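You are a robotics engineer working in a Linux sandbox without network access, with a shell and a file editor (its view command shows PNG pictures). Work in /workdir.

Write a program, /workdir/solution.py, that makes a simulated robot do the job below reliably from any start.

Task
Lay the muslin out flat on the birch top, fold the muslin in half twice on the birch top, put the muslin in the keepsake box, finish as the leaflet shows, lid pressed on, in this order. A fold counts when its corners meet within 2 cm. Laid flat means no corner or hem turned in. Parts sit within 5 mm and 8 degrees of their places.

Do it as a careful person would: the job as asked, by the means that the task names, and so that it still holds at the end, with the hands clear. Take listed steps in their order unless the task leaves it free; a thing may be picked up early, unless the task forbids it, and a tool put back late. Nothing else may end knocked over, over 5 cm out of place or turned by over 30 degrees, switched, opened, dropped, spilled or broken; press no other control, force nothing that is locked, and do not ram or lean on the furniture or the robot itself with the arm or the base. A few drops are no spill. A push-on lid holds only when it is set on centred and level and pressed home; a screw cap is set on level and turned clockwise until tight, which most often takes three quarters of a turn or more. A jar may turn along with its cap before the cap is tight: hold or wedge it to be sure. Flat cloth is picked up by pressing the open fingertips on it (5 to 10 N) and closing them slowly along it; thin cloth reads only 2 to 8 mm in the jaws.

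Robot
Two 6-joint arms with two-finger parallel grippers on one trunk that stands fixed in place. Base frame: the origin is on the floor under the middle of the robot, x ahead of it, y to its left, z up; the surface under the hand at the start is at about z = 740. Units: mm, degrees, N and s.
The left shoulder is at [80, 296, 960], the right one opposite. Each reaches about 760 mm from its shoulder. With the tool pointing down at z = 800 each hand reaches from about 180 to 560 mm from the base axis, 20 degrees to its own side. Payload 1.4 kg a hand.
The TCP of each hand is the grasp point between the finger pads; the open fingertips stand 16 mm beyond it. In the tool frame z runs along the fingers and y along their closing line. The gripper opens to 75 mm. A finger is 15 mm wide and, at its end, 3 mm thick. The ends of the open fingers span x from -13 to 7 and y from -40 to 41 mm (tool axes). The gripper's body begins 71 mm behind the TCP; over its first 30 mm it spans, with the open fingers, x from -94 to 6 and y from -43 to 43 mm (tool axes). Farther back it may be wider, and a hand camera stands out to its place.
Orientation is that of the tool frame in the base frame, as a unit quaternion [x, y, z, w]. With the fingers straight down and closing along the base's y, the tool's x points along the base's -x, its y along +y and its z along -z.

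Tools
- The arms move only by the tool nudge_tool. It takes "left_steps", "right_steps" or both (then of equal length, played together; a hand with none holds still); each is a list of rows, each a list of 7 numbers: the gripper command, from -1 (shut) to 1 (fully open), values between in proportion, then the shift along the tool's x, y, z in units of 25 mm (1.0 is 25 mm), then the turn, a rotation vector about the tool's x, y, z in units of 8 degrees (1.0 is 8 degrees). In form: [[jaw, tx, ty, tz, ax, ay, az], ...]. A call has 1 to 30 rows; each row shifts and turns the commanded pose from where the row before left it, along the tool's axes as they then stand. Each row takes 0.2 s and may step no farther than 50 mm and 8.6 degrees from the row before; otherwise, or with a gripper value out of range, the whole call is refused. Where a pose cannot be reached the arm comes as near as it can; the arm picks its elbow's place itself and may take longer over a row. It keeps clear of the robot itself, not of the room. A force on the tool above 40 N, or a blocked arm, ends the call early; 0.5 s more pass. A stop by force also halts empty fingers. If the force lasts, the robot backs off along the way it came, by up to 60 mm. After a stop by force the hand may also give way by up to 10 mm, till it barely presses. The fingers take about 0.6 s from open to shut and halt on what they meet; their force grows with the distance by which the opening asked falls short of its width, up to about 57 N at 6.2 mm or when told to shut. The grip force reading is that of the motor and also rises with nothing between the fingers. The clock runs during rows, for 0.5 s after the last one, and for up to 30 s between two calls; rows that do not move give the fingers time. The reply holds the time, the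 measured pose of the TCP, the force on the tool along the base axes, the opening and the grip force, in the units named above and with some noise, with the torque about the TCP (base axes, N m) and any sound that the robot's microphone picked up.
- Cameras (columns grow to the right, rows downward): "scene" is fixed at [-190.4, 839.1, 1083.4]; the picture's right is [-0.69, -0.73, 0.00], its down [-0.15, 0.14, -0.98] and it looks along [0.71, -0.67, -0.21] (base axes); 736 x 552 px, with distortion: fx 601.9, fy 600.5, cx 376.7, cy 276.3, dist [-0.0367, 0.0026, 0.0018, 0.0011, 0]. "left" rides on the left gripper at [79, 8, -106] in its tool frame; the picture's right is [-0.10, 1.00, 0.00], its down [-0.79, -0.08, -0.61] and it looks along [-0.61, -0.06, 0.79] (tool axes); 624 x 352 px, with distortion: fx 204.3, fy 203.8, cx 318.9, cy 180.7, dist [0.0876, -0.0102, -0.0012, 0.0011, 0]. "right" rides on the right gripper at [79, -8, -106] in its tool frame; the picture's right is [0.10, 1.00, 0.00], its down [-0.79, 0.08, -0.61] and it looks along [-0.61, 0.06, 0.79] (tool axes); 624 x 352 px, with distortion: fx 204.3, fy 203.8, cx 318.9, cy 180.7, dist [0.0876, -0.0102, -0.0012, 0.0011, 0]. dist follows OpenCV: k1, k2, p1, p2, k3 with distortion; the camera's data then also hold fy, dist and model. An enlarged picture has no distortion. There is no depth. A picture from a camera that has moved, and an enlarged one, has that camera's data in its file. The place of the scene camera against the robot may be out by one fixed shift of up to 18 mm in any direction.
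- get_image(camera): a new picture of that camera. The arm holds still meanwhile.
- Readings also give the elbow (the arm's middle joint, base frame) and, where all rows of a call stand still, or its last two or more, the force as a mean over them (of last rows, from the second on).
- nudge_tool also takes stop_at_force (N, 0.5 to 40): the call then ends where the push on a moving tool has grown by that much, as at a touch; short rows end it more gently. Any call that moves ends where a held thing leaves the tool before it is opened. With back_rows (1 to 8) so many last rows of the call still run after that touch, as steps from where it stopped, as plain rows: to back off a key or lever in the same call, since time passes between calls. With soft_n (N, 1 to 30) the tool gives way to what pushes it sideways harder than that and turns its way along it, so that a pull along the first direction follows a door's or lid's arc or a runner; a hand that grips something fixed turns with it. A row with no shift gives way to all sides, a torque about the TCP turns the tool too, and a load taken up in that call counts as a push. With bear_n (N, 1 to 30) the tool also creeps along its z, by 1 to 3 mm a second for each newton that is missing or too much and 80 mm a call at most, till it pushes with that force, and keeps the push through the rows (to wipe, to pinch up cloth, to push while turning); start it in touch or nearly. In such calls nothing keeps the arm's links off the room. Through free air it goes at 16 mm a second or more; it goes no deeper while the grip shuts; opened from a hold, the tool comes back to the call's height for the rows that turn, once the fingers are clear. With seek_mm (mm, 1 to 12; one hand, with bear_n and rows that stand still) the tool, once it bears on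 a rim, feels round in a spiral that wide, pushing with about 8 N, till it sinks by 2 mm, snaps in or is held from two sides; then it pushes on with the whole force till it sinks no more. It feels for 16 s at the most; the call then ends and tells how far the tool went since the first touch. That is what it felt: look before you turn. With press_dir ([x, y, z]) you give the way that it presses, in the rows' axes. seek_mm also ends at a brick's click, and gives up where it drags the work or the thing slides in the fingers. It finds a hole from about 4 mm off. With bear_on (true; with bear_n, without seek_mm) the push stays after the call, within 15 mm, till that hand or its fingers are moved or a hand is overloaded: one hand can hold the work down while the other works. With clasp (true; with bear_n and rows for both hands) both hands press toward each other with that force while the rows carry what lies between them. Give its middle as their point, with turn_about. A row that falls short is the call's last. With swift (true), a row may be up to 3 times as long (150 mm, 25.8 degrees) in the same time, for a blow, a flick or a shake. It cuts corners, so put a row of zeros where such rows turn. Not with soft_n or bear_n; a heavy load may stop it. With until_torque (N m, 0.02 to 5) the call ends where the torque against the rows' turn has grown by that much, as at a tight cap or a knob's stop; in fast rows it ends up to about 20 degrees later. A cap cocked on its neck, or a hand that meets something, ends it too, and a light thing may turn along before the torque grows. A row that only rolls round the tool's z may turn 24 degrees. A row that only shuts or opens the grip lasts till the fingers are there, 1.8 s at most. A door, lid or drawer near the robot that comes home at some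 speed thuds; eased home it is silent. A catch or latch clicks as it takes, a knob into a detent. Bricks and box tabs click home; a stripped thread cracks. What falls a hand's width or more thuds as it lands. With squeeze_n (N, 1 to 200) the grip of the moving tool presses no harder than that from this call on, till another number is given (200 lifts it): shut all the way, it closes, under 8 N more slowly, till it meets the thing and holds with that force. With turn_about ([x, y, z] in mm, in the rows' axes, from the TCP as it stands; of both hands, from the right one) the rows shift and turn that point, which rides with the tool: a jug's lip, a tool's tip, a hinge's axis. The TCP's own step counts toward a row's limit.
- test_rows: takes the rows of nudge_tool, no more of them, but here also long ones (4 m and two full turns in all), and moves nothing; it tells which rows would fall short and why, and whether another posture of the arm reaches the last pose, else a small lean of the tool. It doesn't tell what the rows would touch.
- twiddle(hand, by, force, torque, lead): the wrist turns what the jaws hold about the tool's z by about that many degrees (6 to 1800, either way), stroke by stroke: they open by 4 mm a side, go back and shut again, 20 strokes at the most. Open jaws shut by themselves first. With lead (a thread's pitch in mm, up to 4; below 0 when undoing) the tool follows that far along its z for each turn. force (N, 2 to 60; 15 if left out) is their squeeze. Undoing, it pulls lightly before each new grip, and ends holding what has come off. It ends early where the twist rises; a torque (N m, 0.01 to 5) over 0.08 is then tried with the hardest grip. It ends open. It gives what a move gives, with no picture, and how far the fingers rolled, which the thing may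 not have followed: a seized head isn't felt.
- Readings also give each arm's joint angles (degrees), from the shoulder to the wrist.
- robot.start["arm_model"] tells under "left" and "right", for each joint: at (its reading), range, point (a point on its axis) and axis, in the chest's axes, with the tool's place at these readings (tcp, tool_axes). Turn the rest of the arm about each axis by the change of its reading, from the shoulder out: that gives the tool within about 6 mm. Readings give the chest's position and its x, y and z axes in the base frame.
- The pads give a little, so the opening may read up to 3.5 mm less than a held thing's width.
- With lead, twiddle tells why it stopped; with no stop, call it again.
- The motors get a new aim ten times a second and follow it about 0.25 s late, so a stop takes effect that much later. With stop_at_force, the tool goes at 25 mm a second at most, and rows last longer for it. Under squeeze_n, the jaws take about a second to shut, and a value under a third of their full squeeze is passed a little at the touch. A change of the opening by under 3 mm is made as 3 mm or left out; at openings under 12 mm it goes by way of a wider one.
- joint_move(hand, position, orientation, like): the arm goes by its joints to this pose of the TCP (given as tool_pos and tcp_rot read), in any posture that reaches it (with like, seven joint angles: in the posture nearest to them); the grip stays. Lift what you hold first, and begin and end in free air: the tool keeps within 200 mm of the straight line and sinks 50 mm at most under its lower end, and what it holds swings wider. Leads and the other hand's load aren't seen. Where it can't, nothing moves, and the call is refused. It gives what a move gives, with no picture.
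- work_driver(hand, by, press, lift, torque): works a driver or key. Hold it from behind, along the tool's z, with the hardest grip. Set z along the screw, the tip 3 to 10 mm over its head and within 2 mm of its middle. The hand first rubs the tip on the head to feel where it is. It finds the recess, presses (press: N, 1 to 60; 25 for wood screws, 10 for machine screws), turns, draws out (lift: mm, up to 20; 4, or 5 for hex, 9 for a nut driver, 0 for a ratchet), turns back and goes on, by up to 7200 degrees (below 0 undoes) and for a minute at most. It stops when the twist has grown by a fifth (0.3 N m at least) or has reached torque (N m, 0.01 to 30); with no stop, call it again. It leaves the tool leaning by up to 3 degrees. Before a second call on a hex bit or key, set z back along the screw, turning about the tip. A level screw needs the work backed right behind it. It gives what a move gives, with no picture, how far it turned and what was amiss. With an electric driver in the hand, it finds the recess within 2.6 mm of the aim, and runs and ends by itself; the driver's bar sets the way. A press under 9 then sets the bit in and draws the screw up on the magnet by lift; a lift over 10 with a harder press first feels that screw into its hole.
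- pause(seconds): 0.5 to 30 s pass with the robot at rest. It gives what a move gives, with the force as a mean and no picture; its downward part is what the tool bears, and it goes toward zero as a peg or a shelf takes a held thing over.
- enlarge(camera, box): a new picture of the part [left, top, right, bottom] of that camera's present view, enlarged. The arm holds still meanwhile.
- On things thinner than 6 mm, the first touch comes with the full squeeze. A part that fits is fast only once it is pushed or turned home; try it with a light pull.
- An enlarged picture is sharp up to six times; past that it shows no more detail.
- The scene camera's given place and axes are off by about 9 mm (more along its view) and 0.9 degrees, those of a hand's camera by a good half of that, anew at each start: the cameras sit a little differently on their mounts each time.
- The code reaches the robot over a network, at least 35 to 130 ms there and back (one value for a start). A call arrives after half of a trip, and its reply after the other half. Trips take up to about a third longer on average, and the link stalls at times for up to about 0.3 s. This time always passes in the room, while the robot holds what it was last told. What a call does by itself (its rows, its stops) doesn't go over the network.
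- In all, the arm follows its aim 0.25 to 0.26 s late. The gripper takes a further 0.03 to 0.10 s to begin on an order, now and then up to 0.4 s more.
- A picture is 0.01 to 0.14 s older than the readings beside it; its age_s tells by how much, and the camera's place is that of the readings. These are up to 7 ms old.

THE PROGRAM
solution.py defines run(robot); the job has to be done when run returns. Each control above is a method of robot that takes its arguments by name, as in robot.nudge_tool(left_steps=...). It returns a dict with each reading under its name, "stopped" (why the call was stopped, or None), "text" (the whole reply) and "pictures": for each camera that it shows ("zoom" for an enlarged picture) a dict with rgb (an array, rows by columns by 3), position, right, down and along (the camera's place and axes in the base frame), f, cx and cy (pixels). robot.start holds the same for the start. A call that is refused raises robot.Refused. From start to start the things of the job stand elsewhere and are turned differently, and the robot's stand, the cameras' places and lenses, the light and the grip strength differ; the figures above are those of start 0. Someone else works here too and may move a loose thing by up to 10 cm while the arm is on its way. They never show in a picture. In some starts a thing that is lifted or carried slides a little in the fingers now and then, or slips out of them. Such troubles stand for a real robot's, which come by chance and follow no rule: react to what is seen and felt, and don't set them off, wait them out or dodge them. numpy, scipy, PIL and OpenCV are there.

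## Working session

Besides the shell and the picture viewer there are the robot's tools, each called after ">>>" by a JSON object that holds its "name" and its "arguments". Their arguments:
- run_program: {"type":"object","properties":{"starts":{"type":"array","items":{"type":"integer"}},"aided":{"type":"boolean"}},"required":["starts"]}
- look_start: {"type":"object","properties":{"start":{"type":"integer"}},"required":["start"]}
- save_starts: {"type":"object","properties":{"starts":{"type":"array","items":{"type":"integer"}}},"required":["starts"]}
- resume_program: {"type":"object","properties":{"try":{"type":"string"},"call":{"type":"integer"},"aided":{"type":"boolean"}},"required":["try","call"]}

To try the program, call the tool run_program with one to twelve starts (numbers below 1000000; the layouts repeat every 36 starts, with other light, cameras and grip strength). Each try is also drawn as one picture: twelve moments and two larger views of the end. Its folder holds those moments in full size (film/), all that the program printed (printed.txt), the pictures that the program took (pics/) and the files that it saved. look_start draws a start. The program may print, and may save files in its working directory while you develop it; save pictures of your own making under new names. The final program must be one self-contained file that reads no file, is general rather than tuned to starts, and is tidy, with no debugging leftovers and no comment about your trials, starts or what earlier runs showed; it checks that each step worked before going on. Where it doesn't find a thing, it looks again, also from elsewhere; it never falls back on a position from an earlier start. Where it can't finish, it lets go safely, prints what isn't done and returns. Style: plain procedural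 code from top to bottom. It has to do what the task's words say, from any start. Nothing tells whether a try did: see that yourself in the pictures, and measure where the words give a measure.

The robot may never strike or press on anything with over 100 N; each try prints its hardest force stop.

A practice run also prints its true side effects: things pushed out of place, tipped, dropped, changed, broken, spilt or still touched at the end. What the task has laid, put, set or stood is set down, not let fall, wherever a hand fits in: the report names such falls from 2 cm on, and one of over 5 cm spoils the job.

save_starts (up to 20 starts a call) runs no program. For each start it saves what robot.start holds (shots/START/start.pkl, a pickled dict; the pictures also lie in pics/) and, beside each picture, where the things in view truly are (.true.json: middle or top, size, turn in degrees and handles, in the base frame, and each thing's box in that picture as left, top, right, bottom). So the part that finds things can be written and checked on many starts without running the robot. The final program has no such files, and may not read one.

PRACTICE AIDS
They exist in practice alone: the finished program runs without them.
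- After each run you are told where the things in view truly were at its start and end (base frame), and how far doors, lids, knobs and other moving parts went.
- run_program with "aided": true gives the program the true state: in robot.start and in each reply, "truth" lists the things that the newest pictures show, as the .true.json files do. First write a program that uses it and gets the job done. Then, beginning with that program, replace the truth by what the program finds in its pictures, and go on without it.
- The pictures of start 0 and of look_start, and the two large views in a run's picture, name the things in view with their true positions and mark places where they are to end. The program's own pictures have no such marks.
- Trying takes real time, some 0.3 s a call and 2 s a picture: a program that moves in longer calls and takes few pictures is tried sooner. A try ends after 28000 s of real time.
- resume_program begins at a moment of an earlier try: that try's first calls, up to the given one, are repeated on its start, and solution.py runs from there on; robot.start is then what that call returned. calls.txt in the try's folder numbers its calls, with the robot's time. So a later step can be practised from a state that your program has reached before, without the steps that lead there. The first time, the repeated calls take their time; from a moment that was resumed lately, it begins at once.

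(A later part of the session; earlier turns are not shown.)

```bash
cd /workdir; cat dev/e61.py; cat src/p5_job.py
```

```text
def brink(along, out=0.):
    return STATE['home'][0] + [-145, 165, 0] + along * heading(30) + out * heading(120)
def watch_muslin(spot):
    views = [look('left', spot, azimuth('left', spot) / 2 + splay, 190) for splay in (-45, 15)]
    edge = muslin_outline(views, spot); muslin('watch'); meet('watch'); return edge
def frame(edge):
    found = {key: corner[0] for key, corner in corners(edge).items()}
    left, right = ((found[-1, hand] + found[1, hand]) / 2 for hand in HANDS)
    return (left + right) / 2, bearing(left - right) - 90, distance(left, right)
def drag_muslin(middle, yaw, goal, spin):
    for side in (-90, 0, 90):
        first, last = pinch_pose('left', middle, yaw + side, 8), pinch_pose('left', goal, yaw + side + spin, 8)
        if first and last: break
    else: raise RuntimeError('no drag')
    near = first[0] + 14 * Z, first[1]
    move('left', raised('left', first, 80), near, jaw=75); home_in({'left': near}, 2)
    press_down(['left']); shift('left', 8 * Z); aim = aimed('left')
    move('left', (aim[0] + last[0] - first[0], turn(spin * Z) @ aim[1]), step=3, rest=1); say('   dragged', side, where('left')[0] - last[0])
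    lift(['left'], 80, step=20)
def overhang(edge, hem, yaw, spin=0):
    for _ in range(3):
        middle, now, length = frame(edge); goal = hem - (136 if spin else length) / 2 * heading(yaw + 90)
        say('   off', (middle - goal) @ turn(yaw * Z), round(now - yaw, 1), round(length))
        if not spin and distance(middle, goal) < 10 and abs(now - yaw) < 5: break
        drag_muslin(middle, now, goal, yaw - now + spin); spin = 0
        edge = watch_muslin(goal)
    return edge
def tipped(ends, yaw, lean):
    return finger_ends_at('left', ends, turn(lean * heading(yaw)) @ downward(yaw, STATE['psi']))
def take_overhang(hem, yaw):
    out = heading(yaw + 90); ends = hem - STATE['lap'] * out; g = -STATE['g']
    move('left', tipped(ends + 40 * out + 100 * Z, yaw, g / 2), tipped(ends + 42 * out + 5 * Z, yaw, g), jaw=56, step=25)
    move('left', tipped(ends, yaw, g), step=10); home_in({'left': tipped(ends, yaw, g)}, 1.5); closeup('left', 130)
    grip(['left'], 0); closeup('left', 130); say('   took', opening('left'), (ends_at('left') - hem) @ turn(yaw * Z)); muslin('took')
def right_end(edge, axes):
    local = edge @ axes
    end = local[local[:, 1] < local[:, 1].min() + 50]
    far = np.percentile(end[:, 0], 90)
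    return np.array([far, np.percentile(end[abs(end[:, 0] - far + 60) < 35, 1], 50), 0])
UP = [(.0, 15, -50), (.03, 32, -50), (.08, 50, -48), (.14, 65, -42), (.22, 79, -32), (.31, 90, -18), (.4, 97, -2), (.5, 100, 15)]
def fold_over(edge):
    found = corners(edge); _, yaw, length = frame(edge); axes = turn(yaw * Z)
    left, right = ((1 - STATE['part']) * found[-1, hand][0] + STATE['part'] * found[1, hand][0] for hand in HANDS)
    take_overhang(left, yaw)
    start = at_height(ends_at('left'), TABLE); lap = (left - start) @ axes[:, 1]
    arc = lambda goal, way: [tipped(start + part * (goal - start) + z * Z, yaw, lean) for part, z, lean in way]
    play({'left': arc(right + lap * axes[:, 1], UP)}, rest=2); muslin('mid')
    seen = muslin_outline([picture('left')], right); moved = right_end(seen, axes) - right_end(edge, axes); closeup('left', 300)
    goal = right + axes @ (moved + [STATE['ahead'], lap - STATE['extra'], 0]); say('   moved', moved, 'lap', round(lap))
    poses = arc(goal, FOLD_DOWN); play({'left': poses}); home_in({'left': poses[-1]}); muslin('down'); closeup('left', 200)
    let_go(['left'], -axes[:, 1])
def stow2(edge):
    found = corners(edge); _, yaw, length = frame(edge); out = heading(yaw + 90)
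    hem = .42 * found[-1, 'left'][0] + .58 * found[1, 'left'][0]
    take_overhang(hem, yaw); start = ends_at('left'); box = THINGS['box']
    way = [tipped(start - r * out + z * Z, yaw, lean) for r, z, lean in ((0, 20, -50), (15, 60, -42), (35, 110, -25), (45, 160, -10), (40, 215, 0))]
    play({'left': way}, rest=2); muslin('hung'); closeup('left', 300)
    move('left', *[tipped(placed([-10, y, z], box), 0, lean) for y, z, lean in ((20, 205, 10), (55, 170, 15), (50, 130, 15), (30, 105, 20), (0, 80, 25), (-35, 55, 25), (-45, 42, 25))], step=22); muslin('laid'); closeup('left', 300)
    grip(['left'], 30); lift(['left'], 110, step=30)
def main(robot):
    restore(robot, BLOB); v = variant(VARIANTS); say('variant', v); STATE.update(psi=15, g=50, lap=v[0], part=v[1], ahead=0, extra=0)
    park('right'); slide_box(STATE['home'][0] + [160, 245, 0])
    edge = overhang(see_muslin()[1], brink(80, 30), 22); mark('brink')
    fold_over(edge); DBG['meet'] = 'twice'; edge = watch_muslin(frame(edge)[0] - 60 * heading(112)); mark('twice')
    edge = overhang(edge, brink(80, 30), 22, 90); mark('brink2')
    stow2(edge); stowed()
VARIANTS = [(18, .47)] * 4


# ---------------------------------------------------------------- the job

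def slide_box(spot):
    """Draws the box along the table to that spot by its right wall."""
    for attempt in range(4):
        if not locate('left', 'box'):
            break
        position, rotation = THINGS['box'] = THINGS['box'][0], seat('lid')[1]
        if distance(position, spot) < 12 and abs(bearing(rotation[:, 0])) < 4:
            park('left')
            return
        far = distance(shoulder('left'), spot) > 450
        grasp = pitched('left', placed([-10, -102, 52], THINGS['box']), bearing(rotation[:, 0]), 12 * far)
        move('left', raised('left', grasp, 100), raised('left', grasp, 40), jaw=30)
        if lower('left', grasp) < 8:
            grip(['left'], 0)
            note_grasp('left', THINGS['box'])
            goal = hand_for((spot, np.eye(3)))
            move('left', corrected('left', goal, 1), step=15)
            home_in({'left': goal}, 3, 2)
            THINGS['box'] = upright((at_height(in_hand('left')[0], TABLE), in_hand('left')[1]))
            grip(['left'], 30)
        lift(['left'], 60)
    raise RuntimeError('the box could not be moved')


def clear_lane():
    """Moves the lid to the right and the box to the left, which leaves room for the muslin between them."""
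    home = STATE['home'][0]
    STATE['middle'] = np.array([max(home[0] - 25, 320), max(home[1] - 315, -20), TABLE])
    for name in ('tray', 'tin', 'brick'):
        if not locate('right', name):
            raise RuntimeError(f'the {name} was not found')
    x = max(home[0] - 65, 265)
    y = max([home[1] - 560] + [THINGS[name][0][1] + 148 for name in ('tin', 'brick') if THINGS[name][0][0] < x + 146])
    bring('lid', np.array([x, y, TABLE + 5]))
    tray_end = placed([[x, y, 0] for x in (-28, 28) for y in (-100, 100)], THINGS['tray'])[:, 1].max()
    STATE['lane'] = np.array([max(home[0] - 105, 255), max(home[1] - 225, tray_end + 170), TABLE])
    slide_box(home + 110 * Y)


def folded(edge, folds):
    """Whether the outline is that of the muslin folded in half so many times, with its corners together."""
    size = np.array([MUSLIN / 2, MUSLIN / folds])
    excess = rectangle(edge)[1] - size
    return np.all((excess > -20) & (excess < 22)) and spread(edge) > .4 / folds


def stowed():
    """Whether the muslin is seen to lie within the box."""
    views = [look('left', placed([-20, 0, 10], THINGS['box']), yaw, 190) for yaw in (-25, 15)]
    edge = muslin_outline(views, THINGS['box'][0])
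    return edge is not None and np.all(over('box', edge, 8))


def pack_muslin():
    """Lays the muslin flat, folds it twice and puts it in the box. A step that spoils it sends it back to the start."""
    for _ in range(3):
        edge = flatten()
        fold_once(edge)
        edge = see_muslin()[1]
        for _ in range(3):
            if folded(edge, 1):
                fold_again(edge)
                edge = see_muslin()[1]
        for _ in range(3):
            if folded(edge, 2):
                if stow_muslin(edge) and stowed():
                    return
                edge = see_muslin()[1]
    raise RuntimeError('the muslin could not be folded and put in the box')


def withdraw():
    """Sets down whatever a hand holds, and takes both hands clear."""
    for hand in HANDS:
        if JAW[hand] == 0 and opening(hand) > 8:
            lower(hand, (at_height(where(hand)[0], TABLE + FINGERTIP), where(hand)[1]))
        grip([hand], 75)
        lift([hand], 100)
        park(hand)


def run(robot):
    to_do = ['muslin', 'tray', 'tin', 'brick', 'lid']
    begin(robot)
    try:
        calibrate()
        STATE['home'] = THINGS['box']
        clear_lane()
        pack_muslin()
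        to_do.remove('muslin')
        park('right')
        slide_box(STATE['home'][0])
        while to_do:
            put_in_place(to_do[0])
            to_do.pop(0)
        print('Done: the muslin is folded, the box is packed and its lid is pressed on.')
    except (RuntimeError, robot.Refused) as trouble:
        print(f'Stopped, because {trouble}. Not in place: {", ".join(to_do) or "the box"}.')
        withdraw()
```

```bash
cd /workdir; cat src/p2_see.py
```

```text
# ---------------------------------------------------------------- pictures

BALANCE = {}                                        # colour gains that give the wood one hue in both cameras
MOUNT = {}                                          # each camera's given pose in its tool's axes


def balance_colours(hand, rgb):
    pixels = cv2.blur(rgb.astype(np.float32), (3, 3)).reshape(-1, 3) + 4
    red, blue = np.log(pixels[:, 0] / pixels[:, 1]), np.log(pixels[:, 2] / pixels[:, 1])
    warm = (pixels[:, 0] > 70) & (red > .1) & (blue < -.2)
    warm &= blue < np.median(blue[warm])
    gains = np.exp([.17 - np.median(red[warm]), 0, -.33 - np.median(blue[warm])])
    BALANCE[hand] = (gains / np.median(pixels[warm, 1])).astype(np.float32)


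def as_view(hand, shot):
    position, rotation = reading(hand)
    axes = np.array([shot['right'], shot['down'], shot['along']]).T
    return {'hand': hand, 'rgb': shot['rgb'] * BALANCE[hand], 'joints': joints(hand, reading(hand)),
            'mount': (rotation.T @ (shot['position'] - position), rotation.T @ axes),
            'focal': np.array([shot['f'], shot.get('fy', shot['f'])]), 'centre': np.array([shot['cx'], shot['cy']]),
            'dist': np.array(shot.get('dist', np.zeros(5)), float)}


def picture(hand):
    return as_view(hand, STATE['robot'].get_image(camera=hand)['pictures'][hand])


def camera(view, error=None, play_in_joints=0):
    error = ERROR[view['hand']] if error is None else error
    position, rotation = true_pose(view['hand'], view['joints'] + play_in_joints, error)
    return position + rotation @ (view['mount'][0] + error[6:9]), rotation @ view['mount'][1] @ turn(error[9:12])


def project(view, points, eye=None):
    """Where points show in the picture; far outside it for those that the lens does not take in."""
    position, rotation = eye or camera(view)
    local = (points - position) @ rotation
    u, v = np.moveaxis(local[..., :2] / np.maximum(local[..., 2:], 1e-3), -1, 0)
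    k1, k2, p1, p2, k3 = view['dist']
    r = np.minimum(u * u + v * v, 6)
    gain = 1 + r * (k1 + r * (k2 + r * k3))
    bent = [u * gain + 2 * p1 * u * v + p2 * (r + 2 * u * u), v * gain + p1 * (r + 2 * v * v) + 2 * p2 * u * v]
    return np.stack(bent, -1) * view['focal'] + view['centre']


def sample(image, pixels, outside=0.):
    return map_coordinates(image, [pixels[..., 1], pixels[..., 0]], order=1, cval=outside, output=float)


def colour(view, name):
    """A map of the picture that is positive where it shows that colour."""
    if name not in view:
        r, g, b = np.moveaxis(cv2.GaussianBlur(view['rgb'], (0, 0), .7) + .03, -1, 0)
        red, blue = np.log(r / g), np.log(b / g)
        view[name] = {
            'dark': lambda: .36 - np.maximum(np.maximum(r, g), b),
            'blue': lambda: np.minimum(blue - red - .12, blue + .02),
            'green': lambda: np.minimum(-red - .04, .04 - blue),
            'red': lambda: red - blue / 2 - .62,
            'pink': lambda: np.minimum(red - .28, blue + .08),
            'wood': lambda: np.minimum(np.minimum(red - .03, .4 - red), -blue - .14),
            'white': lambda: .16 - np.hypot(red - .01, blue + .05),
            'grey': lambda: .2 - np.hypot(red + .05, blue - .02),
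        }[name]()
        if name != 'dark':
            view[name] = np.minimum(view[name], .1 - colour(view, 'dark'))
    return view[name]


def ground(middle, size, z, step):
    """A level grid of points about middle; its rows go along x and its columns along y."""
    spans = [middle[i] + np.arange(-size[i] / 2, size[i] / 2 + step / 2, step) for i in range(2)]
    xs, ys = np.meshgrid(*spans, indexing='ij')
    return np.dstack([xs, ys, np.full_like(xs, z)])


# ---------------------------------------------------------------- fitting shapes to outlines

def cuboid(size, spacing=6.):
    """Points on a cuboid's edges, each with the edge's direction and the normals of its two faces."""
    low, high = np.array([[-size[0] / 2, -size[1] / 2, 0], [size[0] / 2, size[1] / 2, size[2]]])
    axes, edges = np.eye(3), []
    for along, a, b in ((0, 1, 2), (1, 0, 2), (2, 0, 1)):
        for sign_a, sign_b in ((-1, -1), (-1, 1), (1, -1), (1, 1)):
            corner = np.where(axes[a] * sign_a + axes[b] * sign_b > 0, high, low)
            for run in np.arange(spacing / 2, size[along] - 1, spacing):
                edges.append([corner + axes[along] * run, axes[along], axes[a] * sign_a, axes[b] * sign_b])
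    return np.array(edges)


def top_edges(edges):
    """Those edges of an upright shape that run round its top, made to count from every side."""
    top = edges[edges[:, 3, 2] + edges[:, 2, 2] > .5]
    return np.stack([top[:, 0], top[:, 1], 0 * top[:, 1] + Z, (top[:, 2] + top[:, 3] - Z) / 10 - Z], 1)


SIZE = {'box': (208, 208, 70), 'lid': (216, 216, 20), 'tray': (56, 199, 20), 'tin': (41, 41, 25), 'brick': (45, 25, 24)}
SYMMETRY = {'box': 90, 'lid': 90, 'tray': 180, 'tin': 15, 'brick': 180}
COLOUR = {'box': 'blue', 'lid': 'blue', 'tray': 'white', 'tin': 'grey', 'brick': 'red'}
EDGES = {'box': cuboid(SIZE['box']), 'lid': cuboid(SIZE['lid']), 'brick': cuboid((44, 24, 23.5), 2.),
         'tray': top_edges(cuboid(SIZE['tray'], 3.)),
         'tin': top_edges(np.array([[20.1 * heading(a) + 25 * Z, heading(a + 90), heading(a), Z] for a in range(0, 360, 6)]))}
CONTRASTS = {                                       # other colours, and a mix of channels that falls toward them
    'blue': [(('wood', 'white'), (-1, 0, 1))],
    'white': [(('wood', 'white'), (0, 0, 1)), (('blue', 'green'), (1, 0, 0))],
    'grey': [(('wood',), (-1, 0, 1)), (('white', 'blue', 'green'), (1, 0, 0))],
    'red': [(('wood', 'white', 'blue', 'green'), (1, -1, 0))]}


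def outline(view, edges, pose, eye):
    """Those edge points that bound the shape in this view: the points, their pixels and outward normals."""
    points = placed(edges[:, 0], pose)
    along, face_a, face_b = (edges[:, i] @ pose[1].T for i in (1, 2, 3))
    pixels = project(view, points, eye)
    keep = np.sum((eye[0] - points) * face_a, 1) * np.sum((eye[0] - points) * face_b, 1) < 0
    keep &= np.all((pixels > 4) & (pixels < np.array(view['rgb'].shape[1::-1]) - 5), 1)
    points, pixels = points[keep], pixels[keep]
    normals = (project(view, points + along[keep], eye) - pixels)[:, ::-1] * [1, -1]
    outward = project(view, points + (face_a + face_b)[keep], eye) - pixels
    normals *= (np.sign(np.sum(normals * outward, 1)) / np.linalg.norm(normals, axis=1))[:, None]
    return edges[keep, 0], pixels, normals


def borders(view, expected, inner, outer, weights, reach):
    """Moves each outline point along its normal to where the inner colour meets an outer one."""
    points, pixels, normals = expected
    offsets = np.arange(-reach - 2.5, reach + 2.6, .5)
    line = pixels[:, None] + offsets[:, None] * normals[:, None]
    level = sample(view['rgb'] @ np.float32(weights), line)
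    fall = level[:, 3:-7] - level[:, 7:-3]
    beyond = np.max([sample(colour(view, name), line) for name in outer], 0)
    valid = (sample(colour(view, inner), line)[:, :-10] > 0) & (beyond[:, 10:] > 0) & (fall > .05)
    offsets, rows = offsets[5:-5], np.arange(len(points))[:, None]
    best = np.argmax(fall * valid * (1 - .4 * abs(offsets) / reach), 1)[:, None]
    near = np.clip(best + np.arange(-2, 3), 0, len(offsets) - 1)
    share = np.maximum(fall[rows, near] - fall[rows, best] / 2, 1e-9)
    found = pixels + normals * (np.sum(offsets[near] * share, 1) / share.sum(1))[:, None]
    keep = valid[rows, best].ravel()
    return points[keep], found[keep], normals[keep]


def seen_borders(view, name, pose, eye, reach):
    sunk = name == 'brick' and over('box', pose[0]) and 25 < pose[0][2] - TABLE < 50
    expected = outline(view, EDGES[name][EDGES[name][:, 0, 2] >= 18 * sunk], pose, eye)
    found = [borders(view, expected, COLOUR[name], *contrast, reach) for contrast in CONTRASTS[COLOUR[name]]]
    return [np.concatenate(part) for part in zip(*found)]


def gaps(view, seen, pose, eye):
    points, pixels, normals = seen
    return np.sum((project(view, placed(points, pose), eye) - pixels) * normals, 1)


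def improve(misfit, x, scale):
    """One least-squares step. misfit gives gaps, of which the wide ones count less, and doubts in units of one."""
    gap, doubt = misfit(x)
    errors = np.r_[gap, doubt]
    slopes = np.array([np.concatenate(misfit(x + nudge)) - errors for nudge in np.eye(len(x)) * 1e-3]) / 1e-3
    weights = np.r_[.3 / (scale ** 2 + gap ** 2), np.ones(len(doubt))]
    return x - np.linalg.solve((slopes * weights) @ slopes.T, slopes @ (weights * errors))


def nudged(pose, change):
    return pose[0] + change[:3], turn(change[3:6]) @ pose[1]


# ---------------------------------------------------------------- calibration

CALIBRATION_POSES = {                               # x, y, z, yaw, pitch, roll
    'left': [(290, 340, 990, -60, 30, 0), (290, 200, 1020, -80, -10, 20), (310, 280, 890, -80, 0, 30),
             (310, 120, 890, -60, 10, 30), (290, -30, 960, 20, -15, -10), (300, 70, 890, 40, -10, -30),
             (310, 340, 920, 70, -20, -30)],
    'right': [(290, -170, 890, -60, -20, 20), (300, 10, 890, -30, 0, -10), (320, 0, 950, 0, 10, 0),
              (380, -10, 960, 30, 10, 10), (300, -90, 900, 70, 30, -20), (260, -270, 970, 80, 20, 0),
              (290, -300, 900, 30, 20, 20)]}
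BACKLASH = [.2, .08, .08, .15, .15, .15]
FINGER_ENDS = np.array([[5.3, -39.8, FINGERTIP], [5.3, 39.8, FINGERTIP]])


def square_matches(view, grid, step):
    """For each yaw and place on the grid, how well a blue square of the lid's size fits the view there."""
    pixels = project(view, grid)
    evidence = np.float32(sample(colour(view, 'blue'), pixels) > 0) - (sample(colour(view, 'wood'), pixels) > 0)
    local = ground((0, 0), (360, 360), 0, step)
    matches = []
    for yaw in range(0, 90, 5):
        size = np.max(abs(local @ turn(yaw * Z)), -1)
        pattern = np.float32(size < 108) - 1.5 * np.float32((size > 112) & (size < 135))
        matches.append(cv2.filter2D(evidence, -1, pattern / np.sum(size < 108), borderType=cv2.BORDER_CONSTANT))
    return np.array(matches)


def rough_squares(views):
    """Rough poses of the two blue squares on the table: the box, which stands to the left, and the lid."""
    grid = ground((380, 0), (560, 1160), TABLE + 40, 8.)
    matches = np.array([square_matches(view, grid, 8.) for view in views])
    total, poses = np.maximum(matches.max(1), 0).sum(0), []
    for _ in range(2):
        middle = grid.reshape(-1, 3)[total.argmax()]
        yaw = 5. * np.maximum(matches[:, :, distance(grid, middle) < 50].max(2), 0).sum(0).argmax()
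        poses.append((at_height(middle, TABLE), turn(wrap(yaw, 90) * Z)))
        total[distance(grid, middle) < 210] = 0
    return sorted(poses, key=lambda pose: -pose[0][1])


def finger_ends(views):
    """The pixels of the open fingers' ends, which stand still while the background changes."""
    zoom = 4
    level = np.percentile([view['rgb'][..., 0] for view in views], 70, axis=0).astype(np.float32)
    level = cv2.resize(level, None, fx=zoom, fy=zoom, interpolation=cv2.INTER_CUBIC)
    ends = []
    for guess in project(views[0], FINGER_ENDS, views[0]['mount']):
        left, top = ((guess - 30) * zoom).astype(int)
        window = level[top:top + 60 * zoom, left:left + 60 * zoom]
        dark = np.uint8(window < (np.percentile(window, 3) + np.percentile(window, 65)) / 2)
        _, labels, stats, _ = cv2.connectedComponentsWithStats(dark)
        rows, columns = np.nonzero(labels == 1 + stats[1:, 4].argmax())
        ends.append([columns[rows <= rows.min() + zoom].mean() + left, rows.min() + top])
    return (np.array(ends) + .5) / zoom - .5


def fit_arms(views):
    """Finds both arms' errors, and the poses of box and lid, that explain all views. Gives the worst view's gap."""
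    rough = rough_squares(views)
    own = {hand: [view for view in views if view['hand'] == hand] for hand in HANDS}
    ends = {hand: finger_ends(own[hand]) for hand in HANDS}
    arm = [.7, .7, 1, 2.5, 2.5, 2.5, 6, 6, 6, .4, .4, .4, 15, 6, 4]
    spread = np.r_[arm, arm, [50, 50, .7, .01, .01, 15], [50, 50, 6, 2, 2, 15], BACKLASH * len(views)]
    x = np.zeros(len(spread))

    def unpack(x):
        errors = {'left': x[:15], 'right': x[15:30]}
        eyes = [camera(view, errors[view['hand']], play) for view, play in zip(views, x[42:].reshape(-1, 6))]
        return errors, [nudged(rough[0], x[30:36]), nudged(rough[1], x[36:42])], eyes

    def arm_doubts(hand, error):
        """The fingers' ends show where they are, and the readings are right within millimetres at rest."""
        view, q = own[hand][0], joints(hand, rest_pose(hand))
        eye = view['mount'][0] + error[6:9], view['mount'][1] @ turn(error[9:12])
        return np.r_[(project(view, FINGER_ENDS, eye) - ends[hand]).ravel() / .6,
                     (true_pose(hand, q, error)[0] - tool_pose(hand, q)[0]) / 4]

    def view_gaps(x):
        _, poses, eyes = unpack(x)
        return [np.concatenate([gaps(view, part, pose, eye) for part, pose in zip(both, poses)])
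                for view, both, eye in zip(views, seen, eyes)]

    def misfit(x):
        return np.concatenate(view_gaps(x)), np.r_[x / spread, arm_doubts('left', x[:15]), arm_doubts('right', x[15:30])]

    for reach in (40, 30, 22, 15, 9, 5, 3, 3):
        _, poses, eyes = unpack(x)
        seen = [[seen_borders(view, name, pose, eye, reach) for name, pose in zip(('box', 'lid'), poses)]
                for view, eye in zip(views, eyes)]
        x = improve(misfit, x, reach / 5)
    errors, (THINGS['box'], THINGS['lid']), _ = unpack(x)
    ERROR.update(errors)
    return max(np.median(abs(gap)) if len(gap) > 15 else np.inf for gap in view_gaps(x))


def calibrate():
    for _ in range(3):
        views = []
        for hand in HANDS:
            ERROR[hand] = np.zeros(15)
            park(hand, jaw=75)
        for hand in HANDS:
            for pose in CALIBRATION_POSES[hand]:
                move(hand, (np.array(pose[:3], float), downward(*pose[3:])), rest=2)
                views.append(picture(hand))
            park(hand)
        if fit_arms(views) < .5:
            return
    raise RuntimeError('the box and its lid were not found')


def begin(robot):
    STATE.update(robot=robot, reply=robot.start)
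    for hand in HANDS:
        AIM[hand], JAW[hand] = reading(hand), 75.
        balance_colours(hand, robot.start['pictures'][hand]['rgb'])
        MOUNT[hand] = as_view(hand, robot.start['pictures'][hand])['mount']
```

```bash
cd /workdir; cat src/p3_cloth.py | head -330
```

```text
# ---------------------------------------------------------------- room for the hands

MUSLIN = 271.
HAND_BODY = np.array([[-44, 0, z] + 50 * heading(a) for a in range(0, 360, 30) for z in (-71, -120, -166)]
                     + [[x, y, z] for x in (55, 100) for y in (-28, 28) for z in (-95, -125)])
FINGER_PROFILE = [(6, -70), (6, 16), (-5, 16), (-39, -24), (-55, -35), (-94, -46)]
FINGER = np.vstack([np.linspace([a[0], 0, a[1]], [b[0], 0, b[1]], 9) for a, b in zip(FINGER_PROFILE, FINGER_PROFILE[1:])])
BLOCKS = [('box', (101 * x, 101 * y, 35), (4 + 100 * abs(y), 4 + 100 * abs(x), 35)) for x, y in ((1, 0), (-1, 0), (0, 1), (0, -1))]
BLOCKS += [(name, (0, 0, SIZE[name][2] / 2), np.divide(SIZE[name], 2)) for name in ('lid', 'tray', 'tin', 'brick')]


def clear(pose, width=56, margin=10, taken=None):
    """Whether a hand in that pose stays off the wall, the leaflets and all things but the one to be taken."""
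    points = placed(np.vstack([HAND_BODY, FINGER + (width / 2 + 2) * Y, FINGER - (width / 2 + 2) * Y]), pose)
    ahead, left, up = (points - STATE['home'][0]).T
    if np.any((left < margin - 812 + 34 * (up > 170)) | (ahead > 265 + up / 2)):
        return False
    return not any(np.all(abs((points - THINGS[name][0]) @ THINGS[name][1] - middle) < np.add(half, margin), 1).any()
                   for name, middle, half in BLOCKS if name != taken and name in THINGS)


def apart(poses):
    left, right = (placed(np.vstack([HAND_BODY, [[0, -30, FINGERTIP], [0, 30, FINGERTIP]]]), poses[hand]) for hand in HANDS)
    return np.linalg.norm(left[:, None] - right, axis=-1).min() > 45


def lane(forward=0., left=0., z=TABLE):
    """A point of the free lane between box and lid, measured from the middle of its near end."""
    return at_height(STATE['lane'] + [forward, left, 0], z)


# ---------------------------------------------------------------- seeing the muslin

def muslin_outline(views, middle):
    """Points 2 mm apart round the part of the table that some view shows green and none shows bare."""
    grid = ground(middle, (640, 840), TABLE + 2, 1.5)
    pixels = [project(view, grid) for view in views]
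    green, wood = (np.any([sample(colour(view, name), at) > 0 for view, at in zip(views, pixels)], 0)
                   for name in ('green', 'wood'))
    mask = cv2.morphologyEx(np.uint8(green & ~wood), cv2.MORPH_OPEN, np.ones((3, 3), np.uint8))
    contours = cv2.findContours(mask, cv2.RETR_EXTERNAL, cv2.CHAIN_APPROX_NONE)[0]
    if not contours or max(map(cv2.contourArea, contours)) < 1500:
        return None
    cells = max(contours, key=cv2.contourArea)[:, 0]
    points = grid[cells[:, 1], cells[:, 0], :2]
    points = (points + np.roll(points, 1, 0) + np.roll(points, -1, 0)) / 3
    run = np.r_[0, np.cumsum(distance(points[1:], points[:-1]))]
    along = np.arange(0, run[-1], 2)
    return np.stack([np.interp(along, run, points[:, 0]), np.interp(along, run, points[:, 1]), 0 * along + TABLE], 1)


def see_muslin():
    for height, aside in ((1020, 150), (1100, 260)):
        move_both({hand: leaning(hand, lane(120, aside * SIDE[hand], height), downward(-80 * SIDE[hand], 12))
                   for hand in HANDS}, jaw=75, rest=2)
        views = [picture(hand) for hand in HANDS]
        edge = muslin_outline(views, lane(120))
        if edge is not None:
            grid = ground(lane(300), (200, 500), TABLE + 5, 5.)
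            pink = np.any([sample(colour(view, 'pink'), project(view, grid)) > 0 for view in views], 0)
            STATE['shirt'] = grid[cv2.erode(np.uint8(pink), np.ones((2, 2), np.uint8)) > 0]
            return views, edge
    raise RuntimeError('the muslin is not to be seen')


def spread(edge):
    """The share of the muslin's area that its outline covers."""
    return cv2.contourArea(np.float32(edge[:, :2])) / MUSLIN ** 2


def tips(views, edge):
    """The outline's tips: place, way inward, and doubt that it is a free corner, which is sharp and unshaded."""
    def angles(steps):
        a, b = ((np.roll(edge, s, 0) - edge)[:, :2] @ [1, 1j] for s in (steps, -steps))
        return np.degrees(np.angle(a / b)) % 360, np.angle(a / abs(a) + b / abs(b), deg=True)

    (wide, inward), (fine, _) = angles(15), angles(5)
    if np.mean(wide) > 180:
        wide, fine = 360 - wide, 360 - fine
    sharpest = np.min([np.roll(wide + fine, s) for s in range(-12, 13)], 0)
    grid = ground(edge.mean(0), (460, 460), TABLE + 2, 2.)
    mask = cv2.fillPoly(np.zeros(grid.shape[:2], np.uint8), [np.int32((edge - grid[0, 0])[:, 1::-1] / 2 + .5)], 1)
    inside = grid[cv2.erode(mask, np.ones((5, 5), np.uint8)) > 0]
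    levels = [sample(view['rgb'][..., 1], project(view, inside)) for view in views]
    light = np.min([level / (np.percentile(level, 70) + .01) for level in levels], 0)
    found = []
    for i in np.nonzero((wide + fine == sharpest) & (wide < 140))[0]:
        shade = 1 - np.percentile(np.r_[light[distance(inside, edge[i]) < 40], 1], 5)
        doubt = max(wide[i] - 95, 0) / 20 + max(fine[i] - 120, 0) / 30 + 3 * np.clip(shade - .1, 0, .5)
        found.append((edge[i], heading(inward[i]), doubt))
    return found


def rectangle(edge):
    """The pose, length and width of the rectangle that encloses the outline."""
    middle, size, yaw = cv2.minAreaRect(np.float32(edge[:, :2]))
    size = np.array(size if abs(wrap(yaw, 180)) < 45 else size[::-1])
    return (at_height(middle, TABLE), turn(wrap(yaw, 90) * Z)), size


def corners(edge):
    """Where the outline's four sides would meet: place, way inward, and how far the outline falls short of it."""
    pose, size = rectangle(edge)
    local, sides, found = ((edge - pose[0]) @ pose[1])[:, :2], {}, {}
    for axis in (0, 1):
        for sign in (-1, 1):
            points = local[(sign * local[:, axis] > size[axis] / 4) & (abs(local[:, 1 - axis]) < size[1 - axis] * .4)]
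            line = cv2.fitLine(np.float32(points), cv2.DIST_L1, 0, .01, .01).ravel()
            sides[axis, sign] = np.cross([*line[2:], 1], [*(line[2:] + line[:2]), 1])
    for end in (-1, 1):
        for hand in HANDS:
            meeting = np.cross(sides[0, end], sides[1, SIDE[hand]])
            point, inward = placed([*meeting[:2] / meeting[2], 0], pose), -unit(pose[1] @ [end, SIDE[hand], 0])
            found[end, hand] = point, inward, np.min((edge - point) @ inward)
    return found


def is_square(edge):
    size = rectangle(edge)[1]
    return spread(edge) > .85 and size.min() > MUSLIN - 20 and size.max() < MUSLIN + 25


# ---------------------------------------------------------------- handling the muslin

LAY = [(70, 296), (45, 294), (22, 290), (8, 284), (0, 278), (0, 274), (0, 272), (0, 272), (0, 272), (25, 265),
       (50, 258), (78, 249), (106, 236), (135, 217), (163, 192), (191, 162), (219, 131), (247, 99), (275, 68)]
LEAN = 30.
FIRST_FOLD = [(0, 165), (0, 165), (0, 151), (12, 143), (30, 137), (50, 131), (70, 124), (90, 115), (110, 103),
              (130, 88), (150, 69), (170, 47), (186, 27)]
FOLD_UP = [(.02, 25, -5), (.06, 42, -3), (.12, 60, 0), (.2, 76, 0), (.3, 90, 3), (.4, 98, 9), (.5, 100, 17)]
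FOLD_DOWN = [(.58, 96, 26), (.66, 89, 34), (.74, 80, 43), (.82, 69, 51), (.89, 57, 57), (.95, 44, 57), (1, 24, 57)]


def pinch_pose(hand, spot, yaw, pitch, roll=0):
    rotation = downward(yaw, pitch, roll)
    pose = spot - rotation @ [np.clip(pitch, -5, 5), 0, FINGERTIP], rotation
    fits = reachable(hand, pose, 5) and reachable(hand, (pose[0] + 25 * Z, rotation), 2) and clear(pose)
    return pose if fits and np.all(distance(STATE['shirt'], spot) > 45) else None


def corner_pinch(hand, tip, yaw, pitch, depth):
    """The pose in which one finger lands inside that tip and the other at its edge, so that the edge rides up."""
    point, inward = tip[:2]
    closing = heading(yaw + 90) * np.sign(heading(yaw + 90) @ inward)
    return pinch_pose(hand, point + 20 * inward + (depth - 14) * closing, yaw, pitch)


def facing_poses(pose_for, axis=90.):
    """Of the poses that pose_for(hand, yaw, pitch) offers, those in which the hands best face each other."""
    options = {}
    for hand in HANDS:
        tries = [(2 * splay ** 2 + pitch ** 2, pose_for(hand, axis - 90 - 88 * SIDE[hand] + splay, pitch))
                 for splay in (-45, -30, -15, 0, 15, 30, 45) for pitch in range(8, 45, 6)]
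        options[hand] = [option for option in tries if option[1]]
    pairs = [(a + b, {'left': left, 'right': right}) for a, left in options['left'] for b, right in options['right']]
    return next((poses for _, poses in sorted(pairs, key=lambda pair: pair[0]) if apart(poses)), None)


def pair_poses(ends, depth):
    return facing_poses(lambda hand, yaw, pitch: corner_pinch(hand, ends[hand], yaw, pitch, depth),
                        bearing(ends['left'][0] - ends['right'][0]))


def single_pose(hand, spot, inward, scoop=0):
    """The most upright pose with the fingers' ends at that spot, closing about along inward; scoop dips the outer one."""
    tries = [(splay, pitch, flip) for splay in (0, -15, 15, -30, 30) for pitch in range(-16, 41, 8) for flip in (-90, 90)]
    for splay, pitch, flip in sorted(tries, key=lambda option: 9 * option[0] ** 2 + option[1] ** 2):
        yaw = bearing(inward) + flip + splay
        pose = abs(wrap(yaw - azimuth(hand, spot))) < 100 and pinch_pose(hand, spot, yaw, pitch, -scoop * flip / 90)
        if pose:
            return pose
    return None


def holding(hand):
    return JAW[hand] == 0 and opening(hand) > .5


def lift(hands, height, **options):
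    return move_both({hand: raised(hand, aimed(hand), height) for hand in hands}, **options)


def press_down(hands):
    """Lowers the hands from just above the table until they have stopped on it and press."""
    lift(hands, -22, step=6)
    for _ in range(3):
        heights = {hand: where(hand)[0][2] for hand in hands}
        lift(hands, -7, step=6)
        hands = [hand for hand in hands if where(hand)[0][2] < heights[hand] - 2.5]
        if not hands:
            return


def close_slowly(hands, gap=0):
    """Shuts the fingers in the smallest steps that they can make, so that all layers under them come along."""
    width, last = JAW[next(iter(hands))], max(gap, 12)
    steps = np.r_[np.linspace(width, last, int((width - last) / 3.1) + 1)[1:], gap]
    JAW.update(dict.fromkeys(hands, float(gap)))
    send({hand: [[step / 37.5 - 1, 0, 0, 0, 0, 0, 0] for step in steps] for hand in hands})


def pinch(poses, width=38., middle=None, slow=False):
    """Presses the open fingertips on the cloth and closes them along it. True if every hand holds some.

    A hand that comes up empty tries once more, nearer to middle if that is given.
    """
    move_both({hand: raised(hand, pose, 100) for hand, pose in poses.items()}, jaw=width)
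    for again in (0, 1):
        near = {}
        for hand, (position, rotation) in poses.items():
            inward = 0 if middle is None else rotation[:, 1] * np.sign((middle - position) @ rotation[:, 1])
            if not holding(hand):
                near[hand] = position + 9 * again * inward + 14 * Z, rotation
        if again:
            grip(near, width)
        if not move_both(near, step=25):
            break
        home_in(near, 2, 3)
        aims = {hand: aimed(hand) for hand in near}
        press_down(near)
        if slow or again:
            close_slowly(near)
        else:
            grip(near, 0)
        move_both(aims, step=12)
        if all(map(holding, poses)):
            return True
    grip(poses, 60)
    lift(poses, 110, step=30)
    return False


def let_go(hands, away):
    """Opens the fingers a little and draws them off the cloth that way and up."""
    grip(hands, 30)
    paths = {}
    for hand in hands:
        position, rotation = aimed(hand)
        paths[hand] = [leaning(hand, position + run * away + rise * Z, rotation)
                       for run, rise in ((8, 6), (16, 14), (22, 26), (25, 45), (25, 75), (25, 110))]
    play(paths)


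def abreast(middle, half, lean=0., axis=90.):
    """Poses of the hands facing each other across middle, with the fingers leant forward as far as they can be."""
    poses, least = {}, int(np.clip((120 - half) * .55, 8, 42))
    for hand in HANDS:
        point, yaw = middle + SIDE[hand] * half * heading(axis), axis - 90 - 85 * SIDE[hand]
        tries = ((point, turn(-angle * heading(axis)) @ downward(yaw, pitch)) for angle in np.arange(lean, -1, -3)
                 for pitch in range(least, least + (23 if point[2] < 800 and not lean else 1), 2))
        poses[hand] = (next((pose for pose in tries if reachable(hand, pose, 5)), None)
                       or leaning(hand, point, downward(yaw, least)))
    return poses


def glide(poses, **options):
    return play({hand: [pair[hand] for pair in poses] for hand in HANDS}, **options)


def span():
    return distance(where('left')[0], where('right')[0])


def hang(tension):
    """Lifts the muslin and draws the hands apart until it is taut between them. Gives half of their distance."""
    lift(HANDS, 45)
    first = {hand: aimed(hand) for hand in HANDS}
    start, axis = (first['left'][0] + first['right'][0]) / 2, bearing(first['left'][0] - first['right'][0])
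    half, end, poses = min(span() / 2, 120), lane(215, 0, TABLE + 292), []
    last = abreast(end, half)
    for part in np.linspace(0, 1, 11)[1:]:
        middle = at_height(start + part * (end - start), start[2] + part ** .6 * (end[2] - start[2]))
        poses.append({hand: leaning(hand, middle + SIDE[hand] * half * heading(axis + part * (90 - axis)),
                                    between(first[hand], last[hand], part)[1]) for hand in HANDS})
    glide(poses, rest=1)
    lag = min(2 * half - span(), 0)
    while half < 136 and 2 * half - span() < tension + lag and all(map(holding, HANDS)):
        half += 5
        move_both(abreast(end, half))
    return span() / 2


def lay(half):
    """Lets the hanging muslin down while the hands draw it toward the robot, so that its lower hem trails."""
    glide([abreast(lane(335 - run, 0, TABLE + z), half, LEAN * np.clip((run - 100) / 120, 0, 1)) for run, z in LAY])
    poses = abreast(lane(39, 0, TABLE + 44), half - 4, LEAN)
    move_both(poses, step=15)
    home_in(poses, 4, 1)
    let_go(HANDS, -X)


def best_pair(views, edge, dice, avoid, depth):
    """Pinch poses on the two tips that most likely are neighbouring corners, and the side where the cloth lies."""
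    found, options = tips(views, edge), []
    for left in found:
        for right in found:
            gap = left[0] - right[0]
            length = np.linalg.norm(gap)
            if not 70 < length < 300 or abs(bearing(gap) - 90) > 85:
                continue
            across = np.cross(edge - left[0], gap)[:, 2] / length
            trail = np.sign(across.mean())
            cost = (left[2] + right[2] + min(across.max(), -across.min()) / 30 + abs(bearing(gap) - 90) / 90
                    + min(abs(length - 262) / 35, 2.5) + dice() + avoid.get(trail, 0))
            options.append((cost, {'left': left, 'right': right}, trail))
    for _, ends, trail in sorted(options, key=lambda option: option[0]):
        poses = pair_poses(ends, depth)
        if poses:
            return poses, trail
    return None, 0


def drop_in_lane(hand):
    """Carries what one hand holds of the muslin over the lane and lets it down there."""
    rotation = downward(-40 * SIDE[hand])
    lift([hand], 150)
    move(hand, *(leaning(hand, lane(x, y * SIDE[hand], z), rotation)
                 for x, y, z in ((200, 0, 1080), (220, -30, 1020), (160, 20, 900), (60, 70, 790))), step=30)
    let_go([hand], 0 * X)


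def nearer_hand(point):
    """The hand on that point's side of the lane; the other one is moved out of its way."""
    hand = HANDS[int(point[1] < lane()[1])]
    park(HANDS[hand == 'left'])
    return hand
```

```bash
cd /workdir; cat src/p3_cloth.py | tail -n +331
```

```text
def fetch_muslin(views, edge, dice, depth):
    """Takes the muslin by one tip and brings it into the lane."""
    for point, inward, _ in sorted(tips(views, edge), key=lambda tip: tip[2] + distance(tip[0], lane(130)) / 100 + dice()):
        hand = nearer_hand(point)
        pose = single_pose(hand, point + (12 + depth) * inward, inward)
        if pose:
            return pinch({hand: pose}, middle=edge.mean(0)) and drop_in_lane(hand)
    raise RuntimeError('the muslin lies out of reach')


def shake_out(edge, poses):
    """Hangs the muslin between the hands and lays it down again. True if both hands kept their hold."""
    if not pinch(poses, middle=edge.mean(0)):
        return False
    half = hang(8 if is_square(edge) else 12)
    held = [hand for hand in HANDS if holding(hand)]
    if len(held) == 2:
        lay(half)
    elif held:
        park(HANDS[held[0] == 'left'], jaw=75)
        drop_in_lane(held[0])
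    return len(held) == 2


def smooth_corner(edge, key):
    """Pins the muslin with one hand and strokes a corner outward with the other, which opens a flap on top."""
    point, inward, gap = corners(edge)[key]
    hand, pin = key[1], HANDS[key[1] == 'left']
    spots, stroke = {hand: point + (2 * gap + 25) * inward, pin: point + 260 * inward}, -(2 * gap + 33) * inward

    def pose_for(which, yaw, pitch):
        free = which == pin or pinch_pose(hand, spots[hand] + stroke, yaw, pitch)
        return free and pinch_pose(which, spots[which], yaw, pitch)

    poses = facing_poses(pose_for)
    if not poses:
        return
    move_both({which: raised(which, pose, 100) for which, pose in poses.items()}, jaw=0)
    near = {which: (pose[0] + 14 * Z, pose[1]) for which, pose in poses.items()}
    if move_both(near, step=25):
        home_in(near, 3, 2)
        press_down(HANDS)
        heights = {hand: where(hand)[0][2] - 2, pin: aimed(pin)[0][2] - 8}
        move_both({which: (at_height(aimed(which)[0], z), aimed(which)[1]) for which, z in heights.items()}, step=6)
        shift(hand, stroke, step=7)
    lift(HANDS, 100, step=25)


def in_lane(edge):
    middle, rotation = rectangle(edge)[0]
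    return np.all(abs(middle - lane(160)) < [45, 35, 1]) and abs(bearing(rotation[:, 0])) < 16


def flatten(stuck=0):
    """Works on the muslin until it lies flat in the lane, and gives its outline then."""
    dice, before, smoothed, near_cost = np.random.default_rng(stuck), 0, False, 1.5
    for attempt in range(24):
        views, edge = see_muslin()
        stuck, before = stuck + 1 if spread(edge) < before + .04 else stuck * (attempt == 0), spread(edge)
        poses = None
        if is_square(edge):
            found = corners(edge)
            turned = [key for key in found if found[key][2] > 8 + attempt * .3]
            if not turned and spread(edge) > .97 - attempt * .0015 and in_lane(edge):
                return edge
            if turned and not smoothed and spread(edge) > .91:
                for key in turned:
                    smooth_corner(edge, key)
                smoothed = True
                continue
            poses = pair_poses({hand: (point + max(gap - 6, 0) * inward, inward)
                                for hand in HANDS for point, inward, gap in [found[1, hand]]}, 4)
        depth = 4 + 22 * (stuck > 1 and stuck % 2 == 0 and spread(edge) < .7)
        poses = poses or best_pair(views, edge, lambda: dice.random() * min(stuck, 3), {1: near_cost}, depth)[0]
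        if not poses or stuck % 5 == 4 and spread(edge) < .7:
            fetch_muslin(views, edge, dice.random, depth)
        elif shake_out(edge, poses):
            near_cost, smoothed = 2.5, False
    raise RuntimeError('the muslin does not lie flat')


def crimp_hems(edge):
    """Crimps the side hems of the near half. Folded under, they curl up, and a finger can get beneath all layers."""
    found = corners(edge)
    spots = {hand: .75 * found[-1, hand][0] + .25 * found[1, hand][0] for hand in HANDS}
    inward = {hand: unit(spots[other] - spots[hand]) for hand, other in zip(HANDS, HANDS[::-1])}
    poses = {hand: single_pose(hand, spots[hand] + STATE['crimp'][0] * inward[hand], inward[hand]) for hand in HANDS}
    if not all(poses.values()):
        return False
    move_both({hand: raised(hand, pose, 100) for hand, pose in poses.items()}, jaw=STATE['crimp'][1])
    near = {hand: (pose[0] + 14 * Z, pose[1]) for hand, pose in poses.items()}
    move_both(near, step=25)
    home_in(near, 2, 3)
    aims = {hand: aimed(hand) for hand in HANDS}
    press_down(HANDS)
    close_slowly(HANDS, STATE['crimp'][2]); closeup('right', 70); muslin('crimped')
    grip(HANDS, STATE['crimp'][1])
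    move_both(aims, step=12); closeup('right', 120)
    lift(HANDS, 100)
    return True


def fold_once(edge):
    """Lifts the muslin by its middle line, so that it hangs double, and lays it down. True if the hands kept hold."""
    found = corners(edge)
    spots = {hand: (found[-1, hand][0] + found[1, hand][0]) / 2 for hand in HANDS}
    across = unit(spots['left'] - spots['right'])
    poses = facing_poses(lambda hand, yaw, pitch: pinch_pose(hand, spots[hand] - 14 * SIDE[hand] * across, yaw, pitch),
                         bearing(across))
    if not poses or not pinch(poses):
        return False
    half, middle = span() / 2 + 3, (spots['left'] + spots['right']) / 2
    move_both(abreast(middle + 60 * Z, half, 0, bearing(across)), step=25)
    glide([abreast(middle + part * (lane(230) - middle) + z * Z, half, 0, 90 + (1 - part) * (bearing(across) - 90))
           for part, z in ((0, 100), (.1, 135), (.4, 160), (.7, 165))]
          + [abreast(lane(230 - run, 0, TABLE + z), half) for run, z in FIRST_FOLD])
    held = all(map(holding, HANDS))
    let_go(HANDS, -X)
    return held


def finger_ends_at(hand, ends, rotation):
    return leaning(hand, ends - rotation @ [0, 0, FINGERTIP], rotation)


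def far_left_corner(edge, axes):
    """Where the outline's left end and the far side next to it lie, along those axes."""
    local = edge @ axes
    end = local[local[:, 1] > local[:, 1].max() - 50]
    far = np.percentile(end[:, 0], 90)
    return np.array([far, np.percentile(end[abs(end[:, 0] - far + 60) < 35, 1], 50), 0])


def fold_again(edge):
    """Scoops up the strip's right end, draws it clear of the box, and turns it over onto the left end."""
    found = corners(edge)
    right, left = ((1 - STATE['part']) * found[-1, hand][0] + STATE['part'] * found[1, hand][0] for hand in HANDS[::-1])
    along = unit(left - right)
    yaw = bearing(along) - 90
    park('right')
    grasp = single_pose('left', right + STATE['depth'] * along, along, STATE['scoop'])
    if not grasp or not pinch({'left': grasp}, STATE['width'], slow=STATE['slow']):
        return False
    closeup('left', 120); muslin('pinched')
    pull = max(left[1] - THINGS['box'][0][1] + 245, 10)
    move('left', finger_ends_at('left', right + (STATE['depth'] - pull) * along + 12 * Z, downward(yaw, 0, 5)), step=15, rest=1)
    start = at_height(placed([0, 0, FINGERTIP], where('left')), TABLE)

    def arc(goal, way):
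        return [finger_ends_at('left', start + part * (goal - start) + z * Z, downward(yaw, 0, -lean)) for part, z, lean in way]

    play({'left': arc(start + 245 * along, FOLD_UP)}, rest=2)
    seen = muslin_outline([picture('left')], left)
    axes = turn(yaw * Z)
    end = left + axes @ (far_left_corner(seen, axes) - far_left_corner(edge, axes))
    lip = np.linalg.norm(left - right) - (end - start) @ along
    goal = end - (lip - STATE['extra']) * along + axes @ [STATE['ahead'], 0, 0]; say('   lip', round(lip), 'end', end, 'start', start)
    poses = arc(goal, FOLD_DOWN)
    play({'left': poses})
    home_in({'left': poses[-1]})
    held = holding('left')
    let_go(['left'], along)
    return held


def stow_muslin(edge):
    """Scoops up the folded muslin by its open end, draws it over the rim and lays it in the front of the box."""
    found = corners(edge)
    near, far = found[-1, 'left'][0], found[1, 'left'][0]
    inward = np.cross(unit(far - near), Z)
    park('right')
    width, depth, scoop, part = STATE['stow']
    grasp = single_pose('left', near + part * (far - near) + depth * inward, inward, scoop)
    if not grasp or not pinch({'left': grasp}, width, slow=STATE['slow']):
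        return False
    closeup('left', 120); muslin('pinched')
    grasp = aimed('left')
    box = THINGS['box']
    way = [(grasp[0] + [0, y, z], turn(-lean * X) @ grasp[1]) for y, z, lean in ((5, 40, 5), (10, 90, 5), (25, 140, 0))]
    way += [(placed([-25 + 135 * (part - .5), y, z], box), box[1] @ downward(0, 0, -lean))
            for y, z, lean in ((-130, 195, 0), (-70, 180, 5), (-10, 140, 15), (15, 90, 25), (30, 42, 25))]
    move('left', *(leaning('left', *pose) for pose in way), step=22)
    held = holding('left')
    grip(['left'], 30)
    lift(['left'], 110, step=30)
    return held
```

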